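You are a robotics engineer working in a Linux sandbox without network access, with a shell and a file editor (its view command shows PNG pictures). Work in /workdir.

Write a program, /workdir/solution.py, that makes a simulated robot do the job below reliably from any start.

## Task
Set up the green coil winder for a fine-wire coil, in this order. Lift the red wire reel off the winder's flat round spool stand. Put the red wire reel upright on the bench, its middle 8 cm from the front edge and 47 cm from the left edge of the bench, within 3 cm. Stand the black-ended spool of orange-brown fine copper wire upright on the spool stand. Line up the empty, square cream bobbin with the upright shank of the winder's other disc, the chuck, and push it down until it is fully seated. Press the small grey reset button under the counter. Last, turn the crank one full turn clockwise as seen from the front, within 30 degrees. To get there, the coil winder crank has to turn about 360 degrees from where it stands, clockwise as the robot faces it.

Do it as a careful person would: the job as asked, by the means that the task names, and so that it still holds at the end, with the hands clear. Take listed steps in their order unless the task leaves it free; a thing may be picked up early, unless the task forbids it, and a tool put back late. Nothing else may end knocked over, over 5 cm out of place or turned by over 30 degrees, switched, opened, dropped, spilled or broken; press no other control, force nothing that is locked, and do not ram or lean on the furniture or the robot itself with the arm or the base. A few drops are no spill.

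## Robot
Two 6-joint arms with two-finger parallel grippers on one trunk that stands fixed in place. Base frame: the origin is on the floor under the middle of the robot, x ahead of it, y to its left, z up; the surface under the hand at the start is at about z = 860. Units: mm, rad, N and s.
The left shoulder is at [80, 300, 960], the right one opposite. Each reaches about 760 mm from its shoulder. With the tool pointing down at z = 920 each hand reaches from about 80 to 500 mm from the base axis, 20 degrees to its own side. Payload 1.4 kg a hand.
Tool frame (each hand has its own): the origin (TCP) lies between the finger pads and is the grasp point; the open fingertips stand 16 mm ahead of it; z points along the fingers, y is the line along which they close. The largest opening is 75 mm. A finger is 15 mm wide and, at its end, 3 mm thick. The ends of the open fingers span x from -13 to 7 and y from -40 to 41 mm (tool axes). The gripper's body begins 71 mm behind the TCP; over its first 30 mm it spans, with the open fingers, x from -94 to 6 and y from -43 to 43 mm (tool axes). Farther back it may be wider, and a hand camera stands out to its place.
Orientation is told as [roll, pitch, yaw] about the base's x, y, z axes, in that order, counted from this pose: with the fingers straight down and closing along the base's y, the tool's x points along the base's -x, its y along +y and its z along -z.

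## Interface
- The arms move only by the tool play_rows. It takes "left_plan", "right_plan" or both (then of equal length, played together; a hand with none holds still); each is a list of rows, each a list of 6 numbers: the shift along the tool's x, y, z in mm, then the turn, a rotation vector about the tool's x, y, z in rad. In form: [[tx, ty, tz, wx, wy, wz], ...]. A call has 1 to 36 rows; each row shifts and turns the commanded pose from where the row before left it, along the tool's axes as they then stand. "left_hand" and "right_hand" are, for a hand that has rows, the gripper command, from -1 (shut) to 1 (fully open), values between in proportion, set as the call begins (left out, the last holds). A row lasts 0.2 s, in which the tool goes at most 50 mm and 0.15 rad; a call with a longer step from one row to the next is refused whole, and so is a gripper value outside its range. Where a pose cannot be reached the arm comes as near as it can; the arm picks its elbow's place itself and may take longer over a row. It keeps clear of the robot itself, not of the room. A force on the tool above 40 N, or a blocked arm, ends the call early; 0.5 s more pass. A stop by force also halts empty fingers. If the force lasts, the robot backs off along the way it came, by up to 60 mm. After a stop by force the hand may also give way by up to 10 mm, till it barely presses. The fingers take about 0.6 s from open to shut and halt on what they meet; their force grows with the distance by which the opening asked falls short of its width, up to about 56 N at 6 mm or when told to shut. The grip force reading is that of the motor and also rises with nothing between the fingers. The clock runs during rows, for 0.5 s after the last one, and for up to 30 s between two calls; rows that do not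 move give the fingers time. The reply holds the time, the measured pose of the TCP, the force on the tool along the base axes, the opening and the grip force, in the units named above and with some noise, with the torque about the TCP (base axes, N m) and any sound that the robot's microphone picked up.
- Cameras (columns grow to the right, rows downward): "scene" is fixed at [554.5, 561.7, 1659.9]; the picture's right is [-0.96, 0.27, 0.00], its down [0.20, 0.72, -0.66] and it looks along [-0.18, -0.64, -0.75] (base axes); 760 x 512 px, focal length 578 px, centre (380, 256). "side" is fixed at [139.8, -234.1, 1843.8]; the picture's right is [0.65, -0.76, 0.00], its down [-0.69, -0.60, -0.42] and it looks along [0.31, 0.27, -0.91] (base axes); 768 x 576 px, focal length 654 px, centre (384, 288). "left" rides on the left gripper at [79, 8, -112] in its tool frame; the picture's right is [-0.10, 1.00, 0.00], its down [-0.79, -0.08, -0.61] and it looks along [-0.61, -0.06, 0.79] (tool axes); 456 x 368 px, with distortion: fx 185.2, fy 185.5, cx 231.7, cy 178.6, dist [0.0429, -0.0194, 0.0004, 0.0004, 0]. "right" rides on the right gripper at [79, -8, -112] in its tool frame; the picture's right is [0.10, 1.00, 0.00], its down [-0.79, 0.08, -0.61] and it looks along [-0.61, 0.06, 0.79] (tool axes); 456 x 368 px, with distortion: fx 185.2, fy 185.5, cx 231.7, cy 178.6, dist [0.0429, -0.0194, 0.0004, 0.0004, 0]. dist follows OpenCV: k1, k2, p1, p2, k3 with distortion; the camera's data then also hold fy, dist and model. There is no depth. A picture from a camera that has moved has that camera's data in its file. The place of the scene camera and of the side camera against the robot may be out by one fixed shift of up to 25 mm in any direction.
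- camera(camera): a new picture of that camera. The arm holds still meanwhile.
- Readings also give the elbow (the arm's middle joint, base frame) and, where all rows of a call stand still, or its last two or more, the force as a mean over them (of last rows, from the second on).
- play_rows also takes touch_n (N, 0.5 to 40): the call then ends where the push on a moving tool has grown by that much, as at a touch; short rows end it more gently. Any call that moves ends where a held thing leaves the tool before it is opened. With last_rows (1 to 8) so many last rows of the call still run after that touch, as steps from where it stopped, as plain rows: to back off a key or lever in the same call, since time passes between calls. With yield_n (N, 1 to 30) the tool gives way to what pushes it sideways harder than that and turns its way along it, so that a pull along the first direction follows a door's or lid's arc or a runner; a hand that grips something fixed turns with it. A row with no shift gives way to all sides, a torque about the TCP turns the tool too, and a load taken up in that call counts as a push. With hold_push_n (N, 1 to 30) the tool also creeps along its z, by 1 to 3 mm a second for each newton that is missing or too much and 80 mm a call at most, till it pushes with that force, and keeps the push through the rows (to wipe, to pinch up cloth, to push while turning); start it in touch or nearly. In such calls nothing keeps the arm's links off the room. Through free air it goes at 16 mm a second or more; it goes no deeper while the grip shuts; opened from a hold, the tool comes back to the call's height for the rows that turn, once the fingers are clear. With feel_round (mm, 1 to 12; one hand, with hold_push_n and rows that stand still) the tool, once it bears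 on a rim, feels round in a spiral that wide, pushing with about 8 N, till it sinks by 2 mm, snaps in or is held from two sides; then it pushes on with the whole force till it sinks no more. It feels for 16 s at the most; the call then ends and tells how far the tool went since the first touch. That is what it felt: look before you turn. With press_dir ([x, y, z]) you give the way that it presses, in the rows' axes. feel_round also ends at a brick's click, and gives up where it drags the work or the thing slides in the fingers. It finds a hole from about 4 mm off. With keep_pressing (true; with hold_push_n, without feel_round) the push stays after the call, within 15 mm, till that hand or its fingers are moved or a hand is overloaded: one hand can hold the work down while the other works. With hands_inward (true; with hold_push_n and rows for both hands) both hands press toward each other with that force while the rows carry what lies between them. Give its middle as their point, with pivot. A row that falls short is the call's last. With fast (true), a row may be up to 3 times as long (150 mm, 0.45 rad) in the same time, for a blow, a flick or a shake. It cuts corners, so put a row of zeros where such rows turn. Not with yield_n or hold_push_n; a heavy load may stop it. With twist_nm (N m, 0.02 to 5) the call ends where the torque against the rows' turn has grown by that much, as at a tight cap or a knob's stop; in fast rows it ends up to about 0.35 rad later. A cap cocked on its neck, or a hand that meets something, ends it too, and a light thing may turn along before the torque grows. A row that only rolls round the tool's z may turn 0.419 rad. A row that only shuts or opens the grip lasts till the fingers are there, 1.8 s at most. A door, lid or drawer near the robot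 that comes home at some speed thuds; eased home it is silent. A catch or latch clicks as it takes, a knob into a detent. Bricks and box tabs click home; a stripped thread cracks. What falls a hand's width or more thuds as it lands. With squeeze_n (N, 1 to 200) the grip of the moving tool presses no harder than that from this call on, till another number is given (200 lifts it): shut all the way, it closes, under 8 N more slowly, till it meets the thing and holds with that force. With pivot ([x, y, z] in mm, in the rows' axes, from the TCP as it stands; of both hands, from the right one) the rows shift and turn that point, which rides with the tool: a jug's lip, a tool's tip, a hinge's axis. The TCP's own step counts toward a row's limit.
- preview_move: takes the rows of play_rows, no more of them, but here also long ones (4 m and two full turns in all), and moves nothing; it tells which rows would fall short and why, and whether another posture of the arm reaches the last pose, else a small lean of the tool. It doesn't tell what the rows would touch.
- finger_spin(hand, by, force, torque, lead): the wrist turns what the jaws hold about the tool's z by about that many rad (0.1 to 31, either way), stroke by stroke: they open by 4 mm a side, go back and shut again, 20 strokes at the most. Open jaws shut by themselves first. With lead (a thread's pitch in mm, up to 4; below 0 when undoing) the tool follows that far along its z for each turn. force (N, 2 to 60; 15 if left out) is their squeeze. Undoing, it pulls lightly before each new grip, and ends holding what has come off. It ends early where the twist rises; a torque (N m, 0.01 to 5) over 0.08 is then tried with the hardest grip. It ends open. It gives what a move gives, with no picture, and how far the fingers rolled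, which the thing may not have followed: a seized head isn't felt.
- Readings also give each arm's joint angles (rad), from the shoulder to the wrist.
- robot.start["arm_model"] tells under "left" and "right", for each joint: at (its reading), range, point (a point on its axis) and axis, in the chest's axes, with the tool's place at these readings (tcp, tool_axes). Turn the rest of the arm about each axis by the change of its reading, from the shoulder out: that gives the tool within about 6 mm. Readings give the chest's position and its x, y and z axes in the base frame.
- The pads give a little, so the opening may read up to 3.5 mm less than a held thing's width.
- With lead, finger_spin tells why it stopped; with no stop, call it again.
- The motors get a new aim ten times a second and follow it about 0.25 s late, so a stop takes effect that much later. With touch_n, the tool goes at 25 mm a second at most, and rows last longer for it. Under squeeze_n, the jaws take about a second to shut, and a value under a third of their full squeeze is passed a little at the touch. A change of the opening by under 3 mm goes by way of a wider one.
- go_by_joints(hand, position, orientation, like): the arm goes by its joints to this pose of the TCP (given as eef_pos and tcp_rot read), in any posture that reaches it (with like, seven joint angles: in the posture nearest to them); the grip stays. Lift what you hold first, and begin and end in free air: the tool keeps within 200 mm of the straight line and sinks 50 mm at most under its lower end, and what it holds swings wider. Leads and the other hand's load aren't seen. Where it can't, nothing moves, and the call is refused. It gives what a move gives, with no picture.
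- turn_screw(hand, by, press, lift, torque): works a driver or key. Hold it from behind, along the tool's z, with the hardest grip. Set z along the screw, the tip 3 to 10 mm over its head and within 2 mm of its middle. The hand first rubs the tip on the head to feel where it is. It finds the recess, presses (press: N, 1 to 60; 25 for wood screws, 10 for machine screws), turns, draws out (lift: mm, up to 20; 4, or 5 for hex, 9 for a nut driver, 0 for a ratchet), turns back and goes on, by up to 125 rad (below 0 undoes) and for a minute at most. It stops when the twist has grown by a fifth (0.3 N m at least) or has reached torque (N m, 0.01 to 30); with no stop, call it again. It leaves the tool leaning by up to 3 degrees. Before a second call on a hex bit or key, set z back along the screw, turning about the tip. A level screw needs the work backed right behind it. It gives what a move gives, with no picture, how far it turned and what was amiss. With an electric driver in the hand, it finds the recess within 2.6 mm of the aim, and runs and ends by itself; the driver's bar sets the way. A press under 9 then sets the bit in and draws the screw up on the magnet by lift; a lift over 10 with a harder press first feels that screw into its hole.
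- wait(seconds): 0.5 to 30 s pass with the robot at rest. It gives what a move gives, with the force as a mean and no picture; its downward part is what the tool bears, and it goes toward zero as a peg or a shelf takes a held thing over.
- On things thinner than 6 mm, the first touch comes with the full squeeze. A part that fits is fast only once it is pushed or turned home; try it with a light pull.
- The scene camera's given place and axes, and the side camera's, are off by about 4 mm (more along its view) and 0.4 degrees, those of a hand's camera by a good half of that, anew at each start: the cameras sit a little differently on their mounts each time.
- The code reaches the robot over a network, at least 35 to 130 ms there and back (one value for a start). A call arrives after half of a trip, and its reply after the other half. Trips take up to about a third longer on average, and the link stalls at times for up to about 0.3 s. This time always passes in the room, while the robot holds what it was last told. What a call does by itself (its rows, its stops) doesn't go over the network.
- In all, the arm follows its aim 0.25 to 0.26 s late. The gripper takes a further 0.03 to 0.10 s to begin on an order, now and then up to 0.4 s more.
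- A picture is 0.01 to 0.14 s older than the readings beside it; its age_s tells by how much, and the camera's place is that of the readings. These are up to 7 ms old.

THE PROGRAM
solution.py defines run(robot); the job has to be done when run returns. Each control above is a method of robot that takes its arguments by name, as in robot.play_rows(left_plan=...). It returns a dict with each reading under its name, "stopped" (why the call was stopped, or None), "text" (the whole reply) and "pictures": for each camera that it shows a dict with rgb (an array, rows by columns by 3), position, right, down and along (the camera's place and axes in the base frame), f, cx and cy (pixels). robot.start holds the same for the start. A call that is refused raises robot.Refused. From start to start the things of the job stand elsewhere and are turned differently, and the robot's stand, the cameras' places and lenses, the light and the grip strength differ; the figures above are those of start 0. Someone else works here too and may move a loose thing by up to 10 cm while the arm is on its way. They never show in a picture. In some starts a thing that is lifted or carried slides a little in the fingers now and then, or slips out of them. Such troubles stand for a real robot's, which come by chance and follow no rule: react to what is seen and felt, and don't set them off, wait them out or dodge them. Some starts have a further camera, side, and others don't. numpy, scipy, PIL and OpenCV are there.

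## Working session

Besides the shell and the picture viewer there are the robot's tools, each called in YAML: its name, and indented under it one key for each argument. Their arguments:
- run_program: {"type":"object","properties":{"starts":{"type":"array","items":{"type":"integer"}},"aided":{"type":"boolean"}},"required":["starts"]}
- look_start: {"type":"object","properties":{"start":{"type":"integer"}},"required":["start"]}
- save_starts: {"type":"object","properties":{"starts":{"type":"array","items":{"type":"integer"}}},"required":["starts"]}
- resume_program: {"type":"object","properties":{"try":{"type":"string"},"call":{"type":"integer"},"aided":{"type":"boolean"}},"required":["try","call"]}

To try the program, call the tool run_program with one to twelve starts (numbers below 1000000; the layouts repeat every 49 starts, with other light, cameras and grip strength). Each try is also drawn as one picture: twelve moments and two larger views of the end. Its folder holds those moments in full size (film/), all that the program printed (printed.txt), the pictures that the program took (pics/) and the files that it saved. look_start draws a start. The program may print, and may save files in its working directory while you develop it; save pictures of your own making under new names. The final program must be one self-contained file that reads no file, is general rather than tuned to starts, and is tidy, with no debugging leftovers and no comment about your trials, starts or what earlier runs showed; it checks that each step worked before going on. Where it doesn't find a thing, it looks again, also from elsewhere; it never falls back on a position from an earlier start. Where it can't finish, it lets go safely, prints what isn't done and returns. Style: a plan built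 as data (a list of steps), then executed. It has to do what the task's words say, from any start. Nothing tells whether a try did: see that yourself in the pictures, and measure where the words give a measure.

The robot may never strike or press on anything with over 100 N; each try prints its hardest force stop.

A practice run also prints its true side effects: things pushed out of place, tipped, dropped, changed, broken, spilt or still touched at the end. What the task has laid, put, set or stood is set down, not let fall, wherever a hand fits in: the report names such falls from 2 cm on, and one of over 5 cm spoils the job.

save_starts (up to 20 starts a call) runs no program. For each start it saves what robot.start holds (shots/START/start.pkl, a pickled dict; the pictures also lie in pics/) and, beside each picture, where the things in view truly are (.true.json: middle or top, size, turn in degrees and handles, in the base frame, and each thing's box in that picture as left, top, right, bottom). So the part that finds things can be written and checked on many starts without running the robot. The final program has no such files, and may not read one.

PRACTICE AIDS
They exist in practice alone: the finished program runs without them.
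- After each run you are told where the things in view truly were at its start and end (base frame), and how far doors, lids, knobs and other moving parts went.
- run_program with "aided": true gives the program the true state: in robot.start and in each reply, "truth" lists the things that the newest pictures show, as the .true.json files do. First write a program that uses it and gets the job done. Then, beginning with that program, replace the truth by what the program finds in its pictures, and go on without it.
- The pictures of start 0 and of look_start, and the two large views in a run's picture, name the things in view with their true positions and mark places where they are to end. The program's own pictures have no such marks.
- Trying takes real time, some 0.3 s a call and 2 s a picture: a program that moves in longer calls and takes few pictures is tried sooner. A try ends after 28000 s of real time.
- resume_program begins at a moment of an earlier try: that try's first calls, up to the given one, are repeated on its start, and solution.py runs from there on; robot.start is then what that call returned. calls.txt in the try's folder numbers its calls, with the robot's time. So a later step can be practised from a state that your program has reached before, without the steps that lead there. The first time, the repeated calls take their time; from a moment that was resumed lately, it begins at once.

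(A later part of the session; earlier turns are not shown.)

```bash
cd /workdir; wc -l src/*
```

```text
  183 src/a_geom.py
  135 src/b_shapes.py
  212 src/c_vision.py
  126 src/d_finding.py
   99 src/e_linkage.py
  188 src/f_arm.py
  284 src/g_room.py
  443 src/h_hands.py
   46 src/i_plan.py
 1716 total
```

View /workdir/runs/034_start219/film.png

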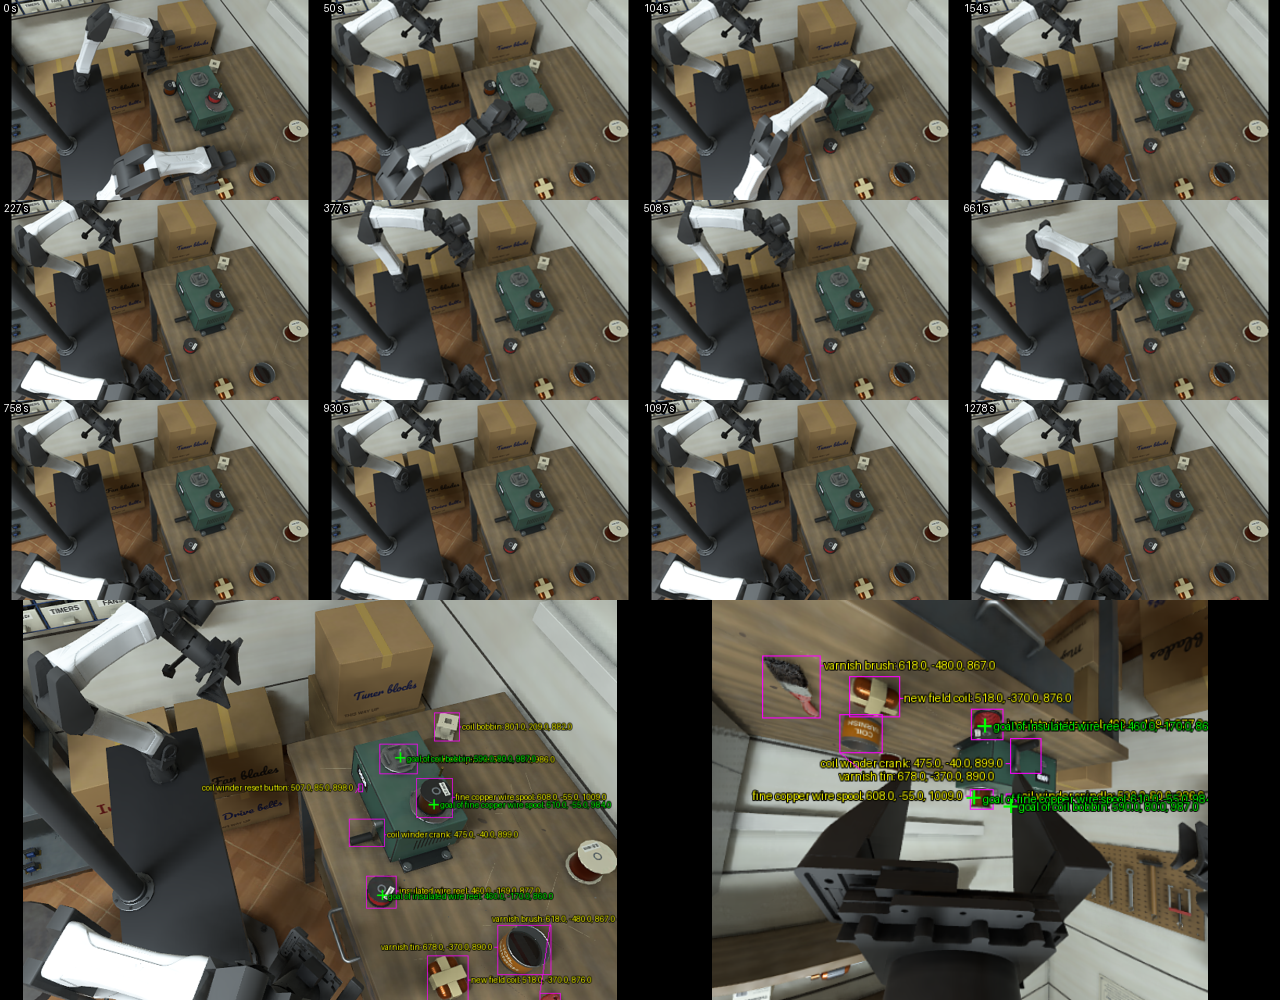

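```bash
cd /workdir; cat src/g_room.py
```

```text
# ---------------------------------------------------------------- keeping clear

ANYWHERE = Shape(Block((-300, -900, 0), (900, 900, 52)), Block((-81, -190, 0), (81, 70, 175)))
BENCH_BRIM = Shape(Block((0, -900, -45), (3, 900, 1)))
OTHER_HAND = Shape(Block((-140, -62, -280), (100, 62, 16)))


def hand_balls(width):
    """Balls (x, y, z, radius) that cover the gripper and its camera, in the tool's frame."""
    body = [(x, y, -86, 20) for x in (-76, -44, -12) for y in (-26, 0, 26)]
    body += [(-44, 0, z, 36) for z in (-125, -165, -205, -245)] + [(-102, 0, -172, 38)]
    body += [(x, 0, -124, 9) for x in (10, 35, 60)] + [(86, y, -124, 15) for y in (-8, 8)]
    slices = ((13, -8, 5, 2), (5, -15, 5, 3), (-4, -21, 6, 4), (-14, -27, 8, 4),
              (-26, -36, 13, 3), (-40, -42, 19, 3), (-58, -42, 24, 2))
    fingers = [(x, side * thick / 2, z, thick / 2) for z, top, thick, count in slices for side in (-1, 1)
               for x in np.linspace(7 - thick / 2, top + thick / 2, count)]
    sides = np.r_[np.zeros(len(body)), np.sign(np.array(fingers)[:, 1])]
    return np.r_[body, fingers] + np.multiply.outer(width, np.outer(sides, [0, 0.5, 0, 0]))


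def thing_balls(thing, pose):
    angles = np.arange(12) * np.pi / 6 + np.pi / 4
    rim = np.c_[np.cos(angles), np.sin(angles)]
    rim *= (thing.width / 2 - 3) / (np.abs(rim).max(1, keepdims=True) if thing.square else 1)
    points = [(x, y, z) for x, y in np.r_[rim, [(0, 0)]] for z in (3 - thing.height / 2, thing.height / 2 - 3)]
    return np.c_[pose(points), np.full(len(points), 3)]


class Room:
    """What stands where, in the winder's frame."""

    def __init__(self, arms):
        self.arms, self.places = arms, {}
        self.front = self.left = self.chuck = None
        self.crank, self.misses = 0.0, []

    def holder(self, thing):
        return next((arm for arm in self.arms if arm.held is thing), None)

    def things(self):
        """The pose of each thing that is known to stand somewhere or to be in a hand."""
        return {**self.places, **{arm.held: arm.pose @ arm.grip for arm in self.arms if arm.held}}

    def seen(self, *but):
        """The shapes, beside the winder, that may hide something in a picture."""
        shapes = [(thing.shape, place) for thing, place in self.things().items() if thing not in but]
        if self.front is not None:
            shapes.append((BENCH_BRIM, Pose((self.front, 0, 0))))
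        if self.chuck is not None and CHUCK_BARS not in but:
            shapes.append((CHUCK_BARS, chuck_at(self.chuck)))
        return shapes

    def solids(self, arm, but=()):
        """What an arm must keep clear of. While a thing is missing, that is wherever it may stand."""
        front = -300 if self.front is None else self.front
        bench = Shape(Block((front, -900, -900), (900, 900, 0)), Block((-900, -900, -900), (900, 900, -45)),
                      Block((front, -900, 0), (900, -350, 65)), Block((260, -900, 0), (900, 900, 90)))
        solids = [(bench, Pose()), (HOUSING, Pose()), (CRANK, crank_at(self.crank))]
        solids += [(ANYWHERE, Pose())] * (len(self.things()) < len(THINGS))
        solids = [solid for solid in solids if solid[0] not in but]
        solids += [(thing.shape, place) for thing, place in self.places.items() if thing not in but]
        return solids + [(OTHER_HAND, other.pose) for other in self.arms if other is not arm and other not in but]

    def clearance(self, balls, poses, solids):
        centres = poses(balls[..., :3])
        flat = centres.reshape(-1, 3)
        gaps = np.min([shape.distance(place.inv(flat)) for shape, place in solids], axis=0)
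        return (gaps.reshape(centres.shape[:-1]) - balls[..., 3]).min(-1)

    def strain(self, arm, poses, width, but=()):
        """How awkward the poses are: 0 with room to spare, more near one that has failed, infinite if impossible."""
        room = arm.room(poses)
        clear, reached = np.zeros(room.shape), room > 2
        balls = hand_balls(np.broadcast_to(width, room.shape)[reached])
        clear[reached] = self.clearance(balls, poses[reached], self.solids(arm, (*but, *self.arms)))
        cost = (np.maximum(30 - room, 0) / 12) ** 2 + (np.maximum(12 - room, 0) / 3) ** 2
        cost += (np.maximum(14 - clear, 0) / 6) ** 2
        for miss in self.misses:
            cost += 10 * np.exp(-((poses.gap(miss) / [5, 5, 5, 0.25, 0.25, 0.25]) ** 2).sum(-1))
        return np.where(clear > 2.5, cost, np.inf)

    def easiest(self, ways, dislike, width, but=()):
        """Of several ways, each an array of poses, the easiest one and the arm for it."""
        costs = np.array([self.strain(arm, ways, width, but).max(1) + dislike for arm in self.arms])
        if not np.isfinite(costs.min()):
            raise Trouble("no hand can get there")
        arm, way = np.unravel_index(costs.argmin(), costs.shape)
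        return self.arms[arm], way

    def route(self, arm, goal):
        """A smooth path, a pose a row, that stays in reach and clear of all things, with any load over the bench."""
        balls, solids = hand_balls(max(arm.width, 40)), self.solids(arm)
        if arm.held:
            balls = np.r_[balls, thing_balls(arm.held, arm.grip)]
        first, move = arm.pose, arm.pose.gap(goal)

        def curves(bends, count):
            t = np.linspace(0, 1, count)[:, None]
            basis = np.hstack([4 * t * (1 - t) ** 3, 6 * t ** 2 * (1 - t) ** 2, 4 * t ** 3 * (1 - t)])
            return first.nudged(t * move + basis @ bends)

        def judge(bends, count=24):
            paths = curves(bends, count)
            room, clear = arm.room(paths), self.clearance(balls, paths, solids)
            short = np.maximum(25 - clear, 0) ** 2 + 0.5 * np.maximum(20 - room, 0) ** 2
            short += 30 * np.maximum(8 - clear, 0) ** 2 + 30 * np.maximum(4 - room, 0) ** 2
            if arm.held:
                short += np.maximum(self.front + 55 - (paths @ arm.grip).p[..., 0], 0) ** 2
            steps = length(paths[:, :-1].gap(paths[:, 1:]))
            cost = (steps * (1 + 0.02 * (short[:, 1:] + short[:, :-1]))).sum(1)
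            return cost, clear.min(1) > min(6, clear[0, 0] - 1, clear[0, -1] - 1), room.min(1) > min(0, room[0, 0] - 1)

        dice, scale = np.random.default_rng(0), np.array([60, 60, 60, 0, 0.05 if arm.held else 0.25, 0.25])
        bends = np.array([np.outer([1, 1, 1], [x, 0, z, 0, 0, 0]) for x in (0, -80, -160) for z in range(0, 250, 40)])
        for size in (1, 1, 0.7, 0.7, 0.5, 0.3, 0.2, 0.1):
            best = bends[np.argsort(judge(bends)[0])[:4]]
            bends = np.r_[best, (best + size * scale * dice.normal(size=(9, 4, 3, 6))).reshape(-1, 3, 6)]
        _, clear, reached = judge(best[:1], 60)
        if not (clear[0] and reached[0]):
            self.misses.append(goal)
            raise Trouble(f"the {arm.hand} hand has no clear way")
        path = curves(best[0], 400)
        gone = np.r_[0, np.cumsum(length(path[:-1].gap(path[1:])))]
        t = np.linspace(0, 1, int(gone[-1] / 22) + 3)[1:]
        return path[np.minimum(np.searchsorted(gone, gone[-1] * (t + t * t * (3 - 2 * t)) / 2), 399)]


def on_handle(angle, bank):
    """Tool poses that pinch the crank's handle, with the hand rolled about the axle by a bank."""
    hand = aimed((crank_at(angle) @ Pose(CRANK_HANDLE)).p, 0, 65, bank)
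    return hand.moved(4 * hand.R[..., 2])


def choose_stroke(room, arm, end):
    """The longest easy stroke toward an angle of the crank: its angles, and the hand's bank for each."""
    bank, span = np.array([(bank, span) for bank in range(-45, 31, 15) for span in range(15, 46 - bank, 15)]).T
    span = np.clip(end - room.crank, -span, span)
    gone = span[:, None] * np.linspace(0, 1, 19)
    angles, banks = room.crank + gone, (np.sign(span) * bank)[:, None] + gone
    costs = room.strain(arm, on_handle(angles, banks), 42, [CRANK]).max(1)
    costs += np.abs(banks).max(1) / 30 - np.abs(span) / 8
    if not np.isfinite(costs.min()):
        raise Trouble(f"the {arm.hand} hand cannot turn the crank from there")
    return angles[costs.argmin()], banks[costs.argmin()]


@dataclass(eq=False)
class Spot:
    """A pose for a thing to rest in, how near to it the thing must end, and how hard it is pushed down."""

    pose: Pose
    within: float = 15.0
    push: float = 1.0

    @property
    def rise(self):
        """How far above the spot the thing comes and goes."""
        return 40.0 if np.linalg.norm(self.pose.p[:2] - CHUCK[:2]) < 35 else 32.0

    def holds(self, place, high=5, lean=7):
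        """Whether a thing at this pose is in the spot, and so many mm and degrees at most from sitting flat."""
        miss, alike = place.p - self.pose.p, dot(place.R[:, 2], self.pose.R[:, 2])
        return np.linalg.norm(miss[:2]) < self.within and abs(miss[2]) < high and alike > np.cos(np.radians(lean))


@dataclass(eq=False)
class Grip:
    """A thing's pose in the fingers, its width between them, and the dislike for that; or arrays of these."""

    pose: Pose
    span: np.ndarray
    dislike: np.ndarray

    def __getitem__(self, index):
        return Grip(self.pose[index], self.span[index], self.dislike[index])


@dataclass
class Leg:
    """One way to carry a thing: the arm, its grip, how wide it opens, and how the thing is turned at either end."""

    cost: float
    arm: Arm
    grip: Grip
    width: float
    take: np.ndarray
    leave: np.ndarray
    goal: Spot

    def grasp(self, place):
        return Pose(place.p, self.take) @ self.grip.pose.inv


def standoff(grasp, share=1.0):
    return grasp.moved(share * (15 * UP - 60 * grasp.R[..., 2]))


def is_upright(pose):
    return bool(pose.R[2, 2] > 0.7)


def usual_grips(thing, toppled):
    """Grips across the top flange, or by the wall of the bobbin's hole in a tight corner; more if it has toppled."""
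    top, tilts = thing.height / 2 - thing.depth, np.r_[30:60:5, 60:70:2.5, 70:91:5]
    grips = [(0, 0, top + high, tilt, 0, thing.width, (high / 5) ** 2) for high in (0, 4, 8) for tilt in tilts]
    if thing.square:
        grips += [(-7.3, side, 30.5, tilt, 0, 16, 14) for side in (-17, 17) for tilt in tilts if 45 <= tilt <= 70]
    if toppled:
        grips += [(0, 0, top + 4, tilt, 0, thing.width, 1) for tilt in (-60, -45, -30, 0, 15, 100)]
        grips += [(0, 0, -top - 4, tilt, 180, thing.width, 1) for tilt in (-60, -45, -30, 30, 45, 60, 75, 90)]
        grips += [(-8 * np.sin(angle), -8 * np.cos(angle), 0, np.degrees(angle), 90, thing.height, 3)
                  for angle in np.radians([0, 45])]
    x, y, z, tilt, bank, span, dislike = np.array(grips).T
    return Grip(aimed(np.c_[x, y, z], 0, tilt, bank).inv, span, dislike + np.minimum(((tilt - 50) / 25) ** 2, 3))


def leaning_grips(arm):
    """A held thing may be set down leaning a little, or a little short, as if it sat differently in the fingers."""
    roll, pitch, short = np.array(list(itertools.product((-3, 0, 3), (-4, -2, 0, 2, 4), (0, 3.5)))).T
    shifted = Pose(np.outer(short, -UP), turn(np.radians(np.c_[roll, pitch, 0 * roll])))
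    return Grip(arm.grip @ shifted, arm.span + 0 * roll, (roll / 2) ** 2 + (pitch / 2) ** 2 + 2 * short)


def best_grasps(room, arm, thing, grips, spot, skews):
    """For each grip, the least strain of a grasp at the spot, with the thing's turn and the fingers' opening for it."""
    spins = np.add.outer(np.arange(0, 360, 90), skews) if thing.square else np.arange(0, 360, 7.5)
    turns, skews = spot.pose.R @ standing((0, 0, 0), spins.ravel()).R, np.resize(skews, spins.size)
    grasps, span = Pose(spot.pose.p, turns) @ grips.pose[:, None].inv, grips.span[:, None] + 0 * skews
    width = np.minimum(span * (np.cos(np.radians(skews)) + np.abs(np.sin(np.radians(skews)))) + 15, 75)
    facing = np.arctan2(*(spot.pose.p - arm.base(arm.link.foot))[1::-1]) / 2
    fingers = grasps.R[..., 2] @ turn(facing * UP)
    cost = (np.arctan2(fingers[..., 1], fingers[..., 0] + 0.2) / 0.65) ** 2 + (skews * thing.width / span / 13) ** 2
    cost[(fingers[..., 0] < -0.3) | (fingers[..., 2] > 0.2)] = np.inf
    for poses, opening, weight in ((grasps, width, 0.3), (grasps, span, 0.3), (standoff(grasps, 0.4), width, 0.5),
                                   (standoff(grasps), width, 0.5), (grasps.moved(UP * spot.rise), span, 1.0)):
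        left = np.isfinite(cost)
        cost[left] += weight * room.strain(arm, poses[left], opening[left], [thing])
    rows, best = np.arange(len(cost)), cost.argmin(1)
    return cost[rows, best], turns[best], width[rows, best]


def rests(room, thing):
    """Free spots along the front of the bench, where a thing may be set down to be gripped anew."""
    points = [(room.front + 55, y, 0) for y in np.arange(-300, room.left - 45, 30)]
    poses = [thing.on(point, yaw) for point in points for yaw in ((0, -20, 20) if thing.square else (0,))]
    if not is_upright(room.things()[thing]):
        poses += [thing.on(point, yaw, lying=True) for point in points[::2] for yaw in range(0, 360, 60)]
    solids = room.solids(None, [thing, *room.arms])[1:]
    return [Spot(pose) for pose in poses if room.clearance(thing_balls(thing, Pose()), pose, solids) > 15]


def choose_leg(room, thing, goals):
    """The first leg of the easiest way to any of the goals: straight there, or by rests on the bench."""
    holder, source = room.holder(thing), Spot(room.things()[thing])
    toppled = not is_upright(source.pose)
    usual, present = usual_grips(thing, toppled), holder and leaning_grips(holder)

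    @functools.cache
    def grasps(arm, grips, spot):
        skews = np.arange(-24, 25, 8) if spot is source and thing.square else np.zeros(1)
        return best_grasps(room, arm, thing, grips, spot, skews)

    def leg_by(arm, grips, start, end):
        (taking, take, width), (leaving, leave, _) = grasps(arm, grips, start), grasps(arm, grips, end)
        costs = (0 if grips is present else taking) + leaving + grips.dislike * (1.0 if end in goals else 0.4)
        k = costs.argmin()
        return Leg(costs[k] + apart(start.pose, end.pose) / 400, arm, grips[k], width[k], take[k], leave[k], end)

    def easiest(start, end):
        if holder and start is source:
            return leg_by(holder, present, start, end)
        return min((leg_by(arm, usual, start, end) for arm in room.arms), key=lambda leg: leg.cost)

    to_go = dict.fromkeys(goals, 0.0)
    if all(easiest(source, goal).cost > 8.5 for goal in goals):
        spots = rests(room, thing)
        for _ in range(1 + toppled):
            to_go |= {spot: 8 + min(easiest(spot, end).cost + rest for end, rest in to_go.items()) for spot in spots}
    leg = min((easiest(source, end) for end in to_go), key=lambda leg: leg.cost + to_go[leg.goal])
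    if not np.isfinite(leg.cost + to_go[leg.goal]):
        raise Trouble(f"no hand can carry the {thing.name} to its place")
    return leg
```

```bash
cd /workdir; cat src/h_hands.py
```

```text
# ---------------------------------------------------------------- looking and handling

class Cell:
    """The robot at the bench: what it knows of the things, and how it handles them."""

    SURE, LIKELY = 0.5, 0.2
    LOOKOUTS = [(-230, 150, 170), (-230, -80, 170), (-90, 170, 190), (-130, -260, 190), (-40, -60, 260)]

    def __init__(self, robot):
        self.robot = robot
        self.arms = [Arm(robot, hand) for hand in ("left", "right")]
        self.room = Room(self.arms)
        self.level = np.mean([arm.reading.p[2] for arm in self.arms]) - 25
        self.fixed, self.goals = {}, {}
        self.blanks = {thing: [] for thing in THINGS}
        self.fallen, self.slipped = set(), set()
        self.crank_end = None

    # ---- moving about

    def home(self, arm):
        side = np.sign(arm.link.foot[1])
        return arm.base @ aimed(arm.link.foot + (210, 40 * side, 100), -30 * side, 45)

    def at_home(self, arm):
        return apart(arm.pose, self.home(arm)) < 40

    def go_home(self, but=None):
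        """Take the hands out of the way, empty."""
        for arm in self.arms:
            if arm is not but and arm.held:
                self.set_aside(arm.held)
            if arm is not but and not self.at_home(arm):
                arm.follow(self.room.route(arm, self.home(arm)))

    def travel(self, arm, goal):
        """Go to a pose by a clear way; while the arm is unsure of itself, it looks on the way."""
        self.go_home(but=arm)
        path = self.room.route(arm, goal)
        if arm.doubt(goal) > 5 and len(path.p) > 8:
            arm.follow(path[:int(0.65 * len(path.p))])
            self.check_hold(arm) if arm.held else arm.look(self.room.seen())
            path = self.room.route(arm, goal)
        arm.follow(path)

    def back_off(self, arm):
        """Draw the hand away from where it is, as far as there is reach for it."""
        away = UP * 40 if arm.held else standoff(arm.pose).p - arm.pose.p
        for share in (1.0, 0.5):
            if arm.room(arm.pose.moved(share * away)) > 3:
                return arm.slide(arm.pose.moved(share * away), 6, push=UP * (arm.held.weight if arm.held else 0))

    # ---- finding

    def picture(self, name):
        view = View(self.robot.camera(camera=name)["pictures"][name])
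        view.pose = self.fixed.get(name, view.pose)
        return view

    def views(self):
        """Views of the bench: with the hands out of the way, then from further places."""
        self.go_home()
        yield from map(self.picture, self.fixed)
        yield from (view for arm in self.looks() if (view := arm.look(self.room.seen())).aligned)

    def looks(self):
        """Each arm as it stands, then one at each lookout."""
        yield from self.arms
        for point in self.LOOKOUTS:
            heading, tilt = np.array(list(itertools.product((-30, 0, 30), (30, 45, 60, 75)))).T
            poses = aimed(np.array(point, float), heading, tilt)
            try:
                arm, k = self.room.easiest(poses[:, None], tilt / 20 + np.abs(heading) / 30, 75)
                self.travel(arm, poses[k])
            except Trouble:
                continue
            yield arm

    def evidence(self):
        """A growing list of views, from when the hands have given two."""
        seen = []
        for view in self.views():
            seen.append(view)
            if len(seen) >= len(self.fixed) + 2:
                yield seen

    def prior(self, thing, place):
        """A place counts for more where the thing was noted, and for less where it was sought in vain."""
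        noted = thing in self.room.places and apart(place, self.room.places[thing]) < 15
        return self.LIKELY * noted - 0.3 * sum(apart(place, blank) < 25 for blank in self.blanks[thing])

    def is_decided(self, tally):
        """Whether one place has enough votes, and clearly more than any elsewhere."""
        best = max(tally, key=tally.get, default=None)
        rival = max((votes for place, votes in tally.items() if apart(place, best) > 30), default=0)
        return tally.get(best, 0) >= max(self.SURE, rival + 0.35)

    def seek(self, things, views):
        """The likeliest place of each thing. Each view may propose places, and all the views vote on them."""
        room, seen = self.room, []
        areas = [(STAND[2], (-100, -210), (100, 90)), (0, (room.front - 20, -500), (420, room.left + 20))]
        tallies = {thing: {room.places[thing]: self.LIKELY} if thing in room.places else {} for thing in things}

        def unsure():
            return [(thing, tally) for thing, tally in tallies.items() if not self.is_decided(tally)]

        for view in views:
            seen.append(view)
            for thing, tally in unsure():
                others, slack = [(WINDER, Pose()), *room.seen(thing)], spread((5, 5, 3), (3, 3, 6))

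                def votes(place, voters):
                    return sum(max(resemblance(voter, thing, place, slack, others)[0] - 0.2, 0) for voter in voters)

                for place in tally:
                    tally[place] += votes(place, [view])
                proposals = [search(view, thing, *area, thing in self.fallen, others) for area in areas]
                for place in itertools.chain(*proposals):
                    if all(apart(place, known) > 12 or thing.askew(place, known) > 12 for known in tally):
                        tally[place] = self.prior(thing, place) + votes(place, seen)
            if not unsure():
                break
        return {thing: self.by_label(thing, max(tally, key=tally.get), seen)
                for thing, tally in tallies.items() if max(tally.values(), default=0) > self.LIKELY}

    def by_label(self, thing, place, views):
        """The pose with the labelled end as its top: what has fallen may have turned over."""
        others = [(WINDER, Pose()), *self.room.seen(thing)]
        over = thing in self.fallen and sum(label_vote(view, thing, place, others) for view in views) < 0
        return place @ Pose(R=turn([np.pi * over, 0, 0]))

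    def find(self, views=()):
        """Look for the things whose places are not known."""
        missing = [thing for thing in THINGS if thing not in self.room.places and not self.room.holder(thing)]
        if missing:
            self.room.places.update(self.seek(missing, itertools.chain(views, self.views())))
        for thing in missing:
            if thing not in self.room.places:
                raise Trouble(f"the {thing.name} is not to be seen")

    def track(self, view, thing, place, *slacks):
        """The thing's pose near where it is expected; None if the view shows it gone. A wider slack must fit better."""
        others = [(WINDER, Pose()), *self.room.seen(thing)]
        fits = [locate(view, thing.shape, place, slack, place.p + UP * thing.height / 5, others) for slack in slacks]
        found = fits[np.argmax([f.merit * 0.9 ** k for k, f in enumerate(fits)])]
        if found.support > 0.42 and found.count > 35 and (thing.square or likeness(view, thing, found, others) > 0.25):
            return found.pose
        hidden = len(visible_edges(view, thing.shape, place, others)[0]) < 80
        return place if hidden else None

    def lose(self, thing):
        """Give up the place noted for a thing, and trust it less when it is seen there again."""
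        self.blanks[thing].append(self.room.places.pop(thing))
        self.fallen.add(thing)

    def spot(self, arm, thing):
        """Look at a resting thing from the hand; tell whether it is still as it was noted."""
        noted = self.room.places[thing]
        slacks = spread((6, 6, 3), (2, 2, 6)), spread((10, 10, 5), 12)
        place = self.track(arm.look(self.room.seen()), thing, noted, *slacks[:1 + (thing in self.fallen)])
        if place is None:
            self.lose(thing)
            return False
        self.room.places[thing] = place
        return apart(place, noted) < 12 and thing.askew(place, noted) < 10

    # ---- carrying

    def check_grip(self, arm):
        if arm.held and abs(arm.width - arm.span) > 8:
            thing, arm.held = arm.held, None
            self.fallen.add(thing)
            self.slipped.add(thing)
            raise Trouble(f"the {thing.name} is not between the fingers")

    def check_hold(self, arm):
        """Feel and look for the thing in the hand, and note how it sits."""
        self.check_grip(arm)
        view = arm.look(self.room.seen(arm.held))
        slack = spread((3, 1, 3), (1, 4, 1), arm.pose.R)
        place = self.track(view, arm.held, arm.pose @ arm.grip, slack, 9 * slack)
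        if place is None:
            raise Trouble(f"the {arm.held.name} does not show in the fingers")
        arm.grip = arm.pose.inv @ place

    def approach(self, thing, goal):
        """Bring an open hand before the thing, choosing anew whenever the thing is found elsewhere."""
        for _ in range(5):
            self.find()
            try:
                leg = choose_leg(self.room, thing, [goal])
            except Trouble:
                self.lose(thing)
                raise
            leg.arm.open_to(leg.width)
            self.travel(leg.arm, standoff(leg.grasp(self.room.places[thing])))
            if self.spot(leg.arm, thing):
                return leg
        raise Trouble(f"the {thing.name} is not where it seems to be")

    def pick(self, thing, leg):
        """Grip the thing and lift it; what slides goes back down. A failed grasp is noted, so that the next differs."""
        arm, places = leg.arm, self.room.places
        grasp = leg.grasp(places[thing])
        self.room.misses.append(grasp)
        arm.slide(standoff(grasp, 0.5))
        arm.settle(standoff(grasp, 0.5))
        arm.slide(grasp, 8)
        if not self.spot(arm, thing):
            raise Trouble(f"the {thing.name} moved as the hand came")
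        arm.settle(leg.grasp(places[thing]))
        arm.shut(60)
        gripped, place = arm.pose, places.pop(thing)
        arm.held, arm.span, arm.grip = thing, leg.grip.span, gripped.inv @ Pose(place.p, leg.take)
        self.check_grip(arm)
        self.room.misses.pop()
        lifted = arm.drawn_in(gripped.moved(UP * Spot(place).rise))
        arm.bear(UP * thing.weight)
        arm.slide(lifted, 6, gripped)
        self.check_grip(arm)
        arm.weigh(lifted)
        self.check_hold(arm)
        if apart(arm.grip, leg.grip.pose) > 11:
            self.put(thing, choose_leg(self.room, thing, [Spot(place)]))
            raise Trouble(f"the {thing.name} slid in the fingers")

    def put(self, thing, leg):
        """Set the held thing down and let go; if it slides in the fingers on the way, keep it for another plan."""
        arm, goal, planned = leg.arm, leg.goal, leg.arm.grip

        def above(rise):
            return Pose(goal.pose.p + UP * rise, leg.leave) @ leg.grip.pose.inv @ planned @ arm.grip.inv

        self.travel(arm, above(goal.rise))
        for _ in range(4):
            self.check_hold(arm)
            if apart(arm.grip, planned) > 7 or thing.askew(arm.grip, planned) > 6:
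                return
            if arm.near(above(goal.rise), 3):
                break
            arm.settle(above(goal.rise))
        if not arm.near(above(goal.rise), 7):
            raise Trouble(f"the {thing.name} does not come over its place")
        arm.lower(above(0), goal.push)
        self.check_hold(arm)
        if not goal.holds(arm.pose @ arm.grip, high=8, lean=11):
            raise Trouble(f"the {thing.name} does not go down into its place")
        arm.bear(0 * UP)
        self.room.places[thing], arm.held = arm.pose @ arm.grip, None
        self.slipped.discard(thing)
        arm.open_to(arm.span + 15)
        self.back_off(arm)
        self.spot(arm, thing)

    def set_aside(self, thing):
        """Set a held thing down at any free spot of the bench."""
        for _ in range(3):
            if holder := self.room.holder(thing):
                self.check_hold(holder)
                self.put(thing, choose_leg(self.room, thing, rests(self.room, thing)))
        if self.room.holder(thing):
            raise Trouble(f"the {thing.name} cannot be set down")

    def carry(self, thing, aim):
        """Set a thing down at the spot that aim gives, even if it has fallen there, and see that it stands."""
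        goal, places = aim(), self.room.places
        self.goals[thing] = goal, aim
        for _ in range(6):
            if holder := self.room.holder(thing):
                self.check_hold(holder)
            else:
                leg = self.approach(thing, goal)
                if goal.holds(places[thing]) and thing not in self.slipped:
                    return
                self.pick(thing, leg)
            self.put(thing, choose_leg(self.room, thing, [goal]))
            if thing in places and goal.holds(places[thing]):
                return
        raise Trouble(f"the {thing.name} does not stay in its place")

    # ---- the steps

    def winder_by_hand(self):
        """The winder's pose as a hand sees it from home, turning this way and that."""
        for heading, arm in itertools.product((0, 25, -25), self.arms):
            arm.slide(self.home(arm).moved(0, np.radians(heading) * UP), 20)
            view = arm.view()
            if place := find_winder(view, self.level, 3):
                return Pose(view.pose.p).moved(0, np.cross(place.R[:, 2], UP)) @ Pose(-view.pose.p) @ place
        raise Trouble("the coil winder is not to be seen")

    def take_bearings(self):
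        """Raise the hands, find the winder, and from then on reckon all places from it."""
        for arm in self.arms:
            if not self.at_home(arm):
                arm.slide(arm.pose.moved(UP * 100), 20)
                arm.slide(self.home(arm), 30)
        views = {name: self.picture(name) for name in ("scene", "side") if name in self.robot.start["pictures"]}
        places = {name: place for name, view in views.items() if (place := find_winder(view, self.level, 0.4))}
        self.fixed = {name: place.inv @ views[name].pose for name, place in places.items()}
        place = next(iter(places.values()), None) or self.winder_by_hand()
        for arm in self.arms:
            arm.base = standing(place.p, place.yaw).inv

    def survey(self):
        """Find the bench's front and left edges, and the things."""
        for seen in self.evidence():
            front = bench_edge(seen, 0, np.arange(-110.0, -420, -1), np.arange(-450.0, 150, 6))
            left = front and bench_edge(seen, 1, np.arange(140.0, 520), np.arange(front + 40, 350, 6))
            if left:
                self.room.front, self.room.left = front, left
                return self.find(seen)
        raise Trouble("an edge of the bench is not to be seen")

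    def put_on_bench(self, thing, from_front, from_left):
        point = self.room.front + from_front, self.room.left - from_left, 0
        self.carry(thing, lambda: Spot(thing.on(point), within=18))

    def put_on_stand(self, thing):
        self.carry(thing, lambda: Spot(thing.on(STAND), within=12))

    def chuck_turn(self):
        """How the chuck's square nest is turned; as last seen if it is covered by now."""
        for seen in self.evidence():
            others = [(WINDER, Pose()), *self.room.seen(CHUCK_BARS)]
            angle = turned_to(seen, CHUCK_BARS, chuck_at, np.arange(-42, 45, 7.0), 90, others)
            if angle is not None:
                self.room.chuck = angle
                break
        if self.room.chuck is None:
            raise Trouble("the chuck's nest is not to be seen")
        return self.room.chuck

    def seat_on_chuck(self, thing):
        self.carry(thing, lambda: Spot(thing.on(CHUCK, self.chuck_turn()), within=10, push=6))

    def press_reset(self):
        """Press the button with the shut fingertips till it clicks, and then a little more."""
        heading, tilt = np.array(list(itertools.product((-20, -10, 0, 10, 20), (52, 58, 64)))).T
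        ways = aimed(BUTTON + [[-70, 0, 4], [-30, 0, 4], [-14, 0, 4]], heading[:, None], tilt[:, None])
        arm, k = self.room.easiest(ways, (heading / 15) ** 2 + ((tilt - 58) / 10) ** 2, 0, [HOUSING])
        far, close, pressed = ways[k]
        arm.open_to(0, squeeze_n=20)
        self.travel(arm, far)
        arm.look()
        arm.slide(close, 6)
        arm.look()
        arm.settle(close, 2)
        before = arm.clicks
        arm.slide(pressed, 4)
        for force in (3.5, 6.0, 9.0, 11.0):
            clicked = arm.clicks > before
            arm.slide(pressed, start=pressed, push=np.array([force, 0, 0]))
            if clicked:
                break
        arm.slide(far, 8, push=0 * UP)
        if not clicked:
            raise Trouble("the reset button did not click")

    def see_crank(self, arm, span):
        """Look for the crank within so many degrees of where it was noted; tell whether it shows."""
        room = self.room
        angles = room.crank + np.arange(-span, span, 10)
        angle = turned_to([arm.look(room.seen())], CRANK, crank_at, angles, 360, room.seen())
        room.crank = room.crank if angle is None else angle
        return angle is not None

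    def face_crank(self, arm):
        """Bring the hand before the crank's handle, and see for sure where that stands."""
        for share in (1.0, 0.6, 1.4, 1.0):
            noted = self.room.crank
            self.travel(arm, standoff(on_handle(noted, 0), share))
            if self.see_crank(arm, 180) and abs(self.room.crank - noted) < 10:
                return
        raise Trouble("the crank is not to be seen")

    def stroke(self, arm, end):
        """Pinch the handle, roll the hand along with it, and let go."""
        room, girth = self.room, 2 * CRANK.parts[0].radius
        angles, banks = choose_stroke(room, arm, end)
        ready = on_handle(angles[0], banks[0])
        if apart(arm.pose, ready) > 15:
            self.travel(arm, standoff(ready, 0.6))
            arm.look(room.seen())
            arm.slide(ready, 6)
        else:
            arm.slide(ready, 20)
        self.see_crank(arm, 10)
        arm.settle(on_handle(room.crank, banks[0]), 3)
        arm.shut(40)
        if abs(arm.width - girth) > 5:
            raise Trouble("the fingers missed the crank's handle")
        try:
            arm.follow(on_handle(np.linspace(room.crank, angles[-1], len(banks)), banks)[1:])
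        finally:
            _, y, z = arm.pose((0, 0, -4)) - CRANK_AXLE
            room.crank += wrapped(np.degrees(np.arctan2(y, -z)) - room.crank, 360)
        if abs(arm.width - girth) > 5:
            raise Trouble("the crank's handle left the fingers")
        arm.open_to(42)

    def turn_crank(self, by):
        """Turn the crank in strokes, as the handle is fixed and would roll out of a still hand."""
        room, poses = self.room, on_handle(*np.mgrid[0:360:15, -45:46:15].reshape(2, -1))
        arm = min(self.arms, key=lambda arm: np.minimum(room.strain(arm, poses, 42, [CRANK]), 10).sum())
        arm.open_to(42)
        self.face_crank(arm)
        self.crank_end = room.crank + by if self.crank_end is None else self.crank_end
        for _ in range(24):
            if abs(room.crank - self.crank_end) < 8:
                self.back_off(arm)
                self.face_crank(arm)
                if abs(room.crank - self.crank_end) < 12:
                    return
            self.stroke(arm, self.crank_end)
        raise Trouble("the crank does not follow the hand")

    def finish(self):
        """Take the hands clear. What does not show in its place gets a close look, and is brought back if need be."""
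        found = self.seek(THINGS, self.views())
        for thing, (goal, aim) in self.goals.items():
            if not (thing in found and is_upright(found[thing]) and apart(found[thing], goal.pose) < 20):
                self.room.places[thing] = found.get(thing) or aim().pose
                self.carry(thing, aim)
        self.go_home()

    # ---- after trouble

    def recover(self):
        """Free the hands from whatever went wrong. One that still has its thing keeps it; an empty one goes home."""
        for arm in self.arms:
            with contextlib.suppress(Trouble):
                self.check_grip(arm)
            if not self.at_home(arm):
                with contextlib.suppress(Trouble):
                    if not arm.held:
                        arm.bear(0 * UP)
                        arm.open_to(arm.width + 20)
                    self.back_off(arm)
                    if not arm.held:
                        arm.follow(self.room.route(arm, self.home(arm)))
```

```bash
cd /workdir; sed -n 84,106p runs/034_start219/calls.txt | cut -c1-220; cat mont.py; cat src/i_plan.py; cat src/e_linkage.py
```

```text
84 153.9 s camera
85 154.1 s camera
86 154.2 s camera
87 154.8 s camera
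88 156.0 s camera
89 174.0 s camera
90 174.2 s camera
91 174.4 s camera
92 174.9 s camera
93 176.1 s camera
94 190.5 s camera
95 210.1 s camera
96 225.2 s camera
97 225.3 s camera
98 225.5 s camera
99 226.1 s camera
100 227.3 s camera
101 242.2 s camera
102 261.1 s camera
103 274.3 s camera
104 289.2 s play_rows
105 289.2 s camera
106 307.9 s play_rows
import sys,pickle,numpy as np
from PIL import Image,ImageDraw
def mont(ims,cols,w,labels=None):
    ims=[Image.fromarray(i) if isinstance(i,np.ndarray) else i for i in ims]
    h=max(int(i.height*w/i.width) for i in ims)
    rows=(len(ims)+cols-1)//cols
    M=Image.new('RGB',(cols*w,rows*h))
    for k,i in enumerate(ims):
        j=i.resize((w,int(i.height*w/i.width)),Image.LANCZOS)
        if labels: ImageDraw.Draw(j).text((3,3),str(labels[k]),fill=(255,255,0))
        M.paste(j,((k%cols)*w,(k//cols)*h))
    return M
if __name__=='__main__':
    cam=sys.argv[1]; ss=[int(a) for a in sys.argv[3:]]
    mont([pickle.load(open(f'shots/{s}/start.pkl','rb'))['pictures'][cam]['rgb'] for s in ss],3,660,ss).save(sys.argv[2])


# ---------------------------------------------------------------- the plan

@dataclass
class Step:
    """A part of the job. Its action checks its own work, and may be begun anew after any trouble."""

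    what: str
    action: Callable
    arguments: tuple = ()
    tries: int = 10


PLAN = [
    Step("find the coil winder", Cell.take_bearings, tries=3),
    Step("find the edges of the bench and the things", Cell.survey, tries=3),
    Step("put the red wire reel on the bench", Cell.put_on_bench, (REEL, 80, 470)),
    Step("stand the fine wire spool on the spool stand", Cell.put_on_stand, (SPOOL,)),
    Step("seat the bobbin on the chuck", Cell.seat_on_chuck, (BOBBIN,)),
    Step("press the reset button", Cell.press_reset, tries=4),
    Step("turn the crank one full turn clockwise", Cell.turn_crank, (360,)),
    Step("take the hands clear and see that all still holds", Cell.finish, tries=3),
]
GIVE_UP = Step("let go and take the hands clear", Cell.go_home, tries=3)


def carry_out(cell, step):
    for _ in range(step.tries):
        try:
            step.action(cell, *step.arguments)
            return True
        except Trouble as trouble:
            print(f"Trouble: {trouble}.")
            cell.recover()
    return False


def run(robot):
    cell = Cell(robot)
    for index, step in enumerate(PLAN):
        if not carry_out(cell, step):
            carry_out(cell, GIVE_UP)
            print("Not done: " + "; ".join(left.what for left in PLAN[index:]) + ".")
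            return
    print("The winder is set up.")


# ---------------------------------------------------------------- the arms

class Linkage:
    """One arm's geometry: a turn about the vertical, three parallel hinges, a swivel and a roll."""

    def __init__(self, start, hand):
        model, used = start["arm_model"][hand], [0, 1, 3, 4, 5, 6]
        chest = Pose(start["chest position"], np.transpose(start["chest axes"]))
        tool = chest @ Pose(model["tcp"], nearest_rotation(np.transpose(model["tool_axes"])))
        points, axes = chest(model["point"])[used], (np.array(model["axis"]) @ chest.R.T)[used]
        wrist = points[5] + axes[5] * dot(points[4] - points[5], axes[5])
        self.wrist = tool.inv(wrist)
        self.foot = np.r_[points[0, :2], points[1, 2]]
        self.lengths = np.linalg.norm(np.diff([self.foot, *points[1:4], wrist], axis=0), axis=1)
        angles, _, own_axes, _ = self.posture(tool)
        ends = (np.array(model["range"])[used].T - np.array(model["at"])[used]) * np.sign(dot(axes, own_axes))
        self.low, self.high = angles + ends.min(0), angles + ends.max(0)

    def posture(self, tool):
        """Joint angles, points on the axes, the axes, and the reach to spare, for any number of tool poses."""
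        offset, upper, fore, link = self.lengths
        wrist, fingers = tool.p + tool.R @ self.wrist, tool.R[..., 2]
        out = unit((wrist - self.foot) * [1, 1, 0])
        side = np.cross(UP, out)
        swivel = unit(np.cross(fingers, side))
        last = np.cross(side, swivel)
        shoulder, hinge = self.foot + offset * out, wrist - link * last
        span = np.linalg.norm(hinge - shoulder, axis=-1)
        rise = np.arctan2((hinge - shoulder)[..., 2], dot(hinge - shoulder, out))
        first = rise + np.arccos(np.clip((span ** 2 + upper ** 2 - fore ** 2) / (2 * span * upper), -1, 1))
        second = rise - np.arccos(np.clip((span ** 2 + fore ** 2 - upper ** 2) / (2 * span * fore), -1, 1))
        elbow = shoulder + upper * (np.cos(first)[..., None] * out + np.sin(first)[..., None] * UP)
        angles = np.stack([np.arctan2(out[..., 1], out[..., 0]), -first, first - second,
                           second - np.arctan2(last[..., 2], dot(last, out)),
                           np.arcsin(np.clip(dot(fingers, side), -1, 1)),
                           np.arctan2(dot(swivel, tool.R[..., 1]), -dot(swivel, tool.R[..., 0]))], -1)
        points = np.stack([self.foot + 0 * out, shoulder, elbow, hinge, wrist, wrist], -2)
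        axes = np.stack([UP + 0 * out, side, side, side, swivel, fingers], -2)
        return angles, points, axes, upper + fore - span

    def room(self, tool):
        """How far the poses are from the arm's limits, in mm of reach or half degrees of a joint."""
        angles, _, _, spare = self.posture(tool)
        return np.minimum(spare, 2 * np.degrees(np.minimum(angles - self.low, self.high - angles).min(-1)))

    def state(self, tool):
        """The joint angles, the Jacobian and the torques of the arm's own weight (N m)."""
        angles, points, axes, _ = self.posture(tool)
        middles = (points[..., 1:, :] + np.concatenate([points[..., 2:, :], tool.p[..., None, :]], -2)) / 2
        weights = np.triu(np.tile([13, 10, 4, 3.5, 6.5], (6, 1)), -1) / 1000
        torques = dot(np.cross(UP, weights @ middles - weights.sum(1)[:, None] * points), axes)
        jacobian = np.concatenate([np.cross(axes, tool.p[..., None, :] - points), axes], -1).swapaxes(-1, -2)
        return angles, jacobian, torques


class Calibration:
    """A Kalman filter for the gap between the pose that an arm reads and the one that it has.

    Its state holds joint offsets, sag under weight, a shift of the base, a shift and turn of the
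    tool, and a local rest that fades as the joints move on.
    """

    SIZES = np.r_[np.radians([1.5, 2.5, 3, 3, 2.5, 3.5]), np.radians([0.01, 0.1, 0.3, 0.4, 1.0, 0.1]),
                  [12] * 3, [3] * 3, np.radians([0.4] * 3), [1.3] * 3, np.radians([0.3] * 3)]
    LOCAL = np.arange(len(SIZES)) >= 21

    def __init__(self, link, reading):
        self.link, self.angles = link, link.state(reading)[0]
        self.mean, self.covariance = np.zeros(len(self.SIZES)), np.eye(len(self.SIZES))
        self.learn(reading, np.linalg.inv(spread(14, 4)), np.zeros(6))

    def terms(self, reading):
        """How each part of the state moves the tool, and how much of each is left at this reading."""
        angles, jacobian, torques = self.link.state(reading)
        outer = np.broadcast_to(np.eye(6), jacobian.shape)
        own = np.zeros(jacobian.shape)
        own[..., :3, :3] = own[..., 3:, 3:] = reading.R
        effect = np.concatenate([jacobian, jacobian * torques[..., None, :], outer[..., :3], own, outer], -1)
        left = np.exp(-np.linalg.norm(angles - self.angles, axis=-1) / 1.2 - 0.03)
        return effect * self.SIZES, np.where(self.LOCAL, left[..., None], 1.0)

    def gap(self, reading):
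        effect, left = self.terms(reading)
        return times(effect, left * self.mean)

    def doubt(self, reading):
        """The covariance of that gap."""
        effect, left = self.terms(reading)
        return effect @ (self.covariance * np.outer(left, left) + np.diag(1 - left ** 2)) @ effect.T

    def learn(self, reading, information, pull):
        """Take in a measurement of the gap's error, in information form."""
        effect, left = self.terms(reading)
        prior = self.covariance * np.outer(left, left) + np.diag(1 - left ** 2)
        self.covariance = np.linalg.inv(np.linalg.inv(prior) + effect.T @ information @ effect)
        self.mean = left * self.mean + self.covariance @ effect.T @ pull
        self.angles = self.link.state(reading)[0]
```

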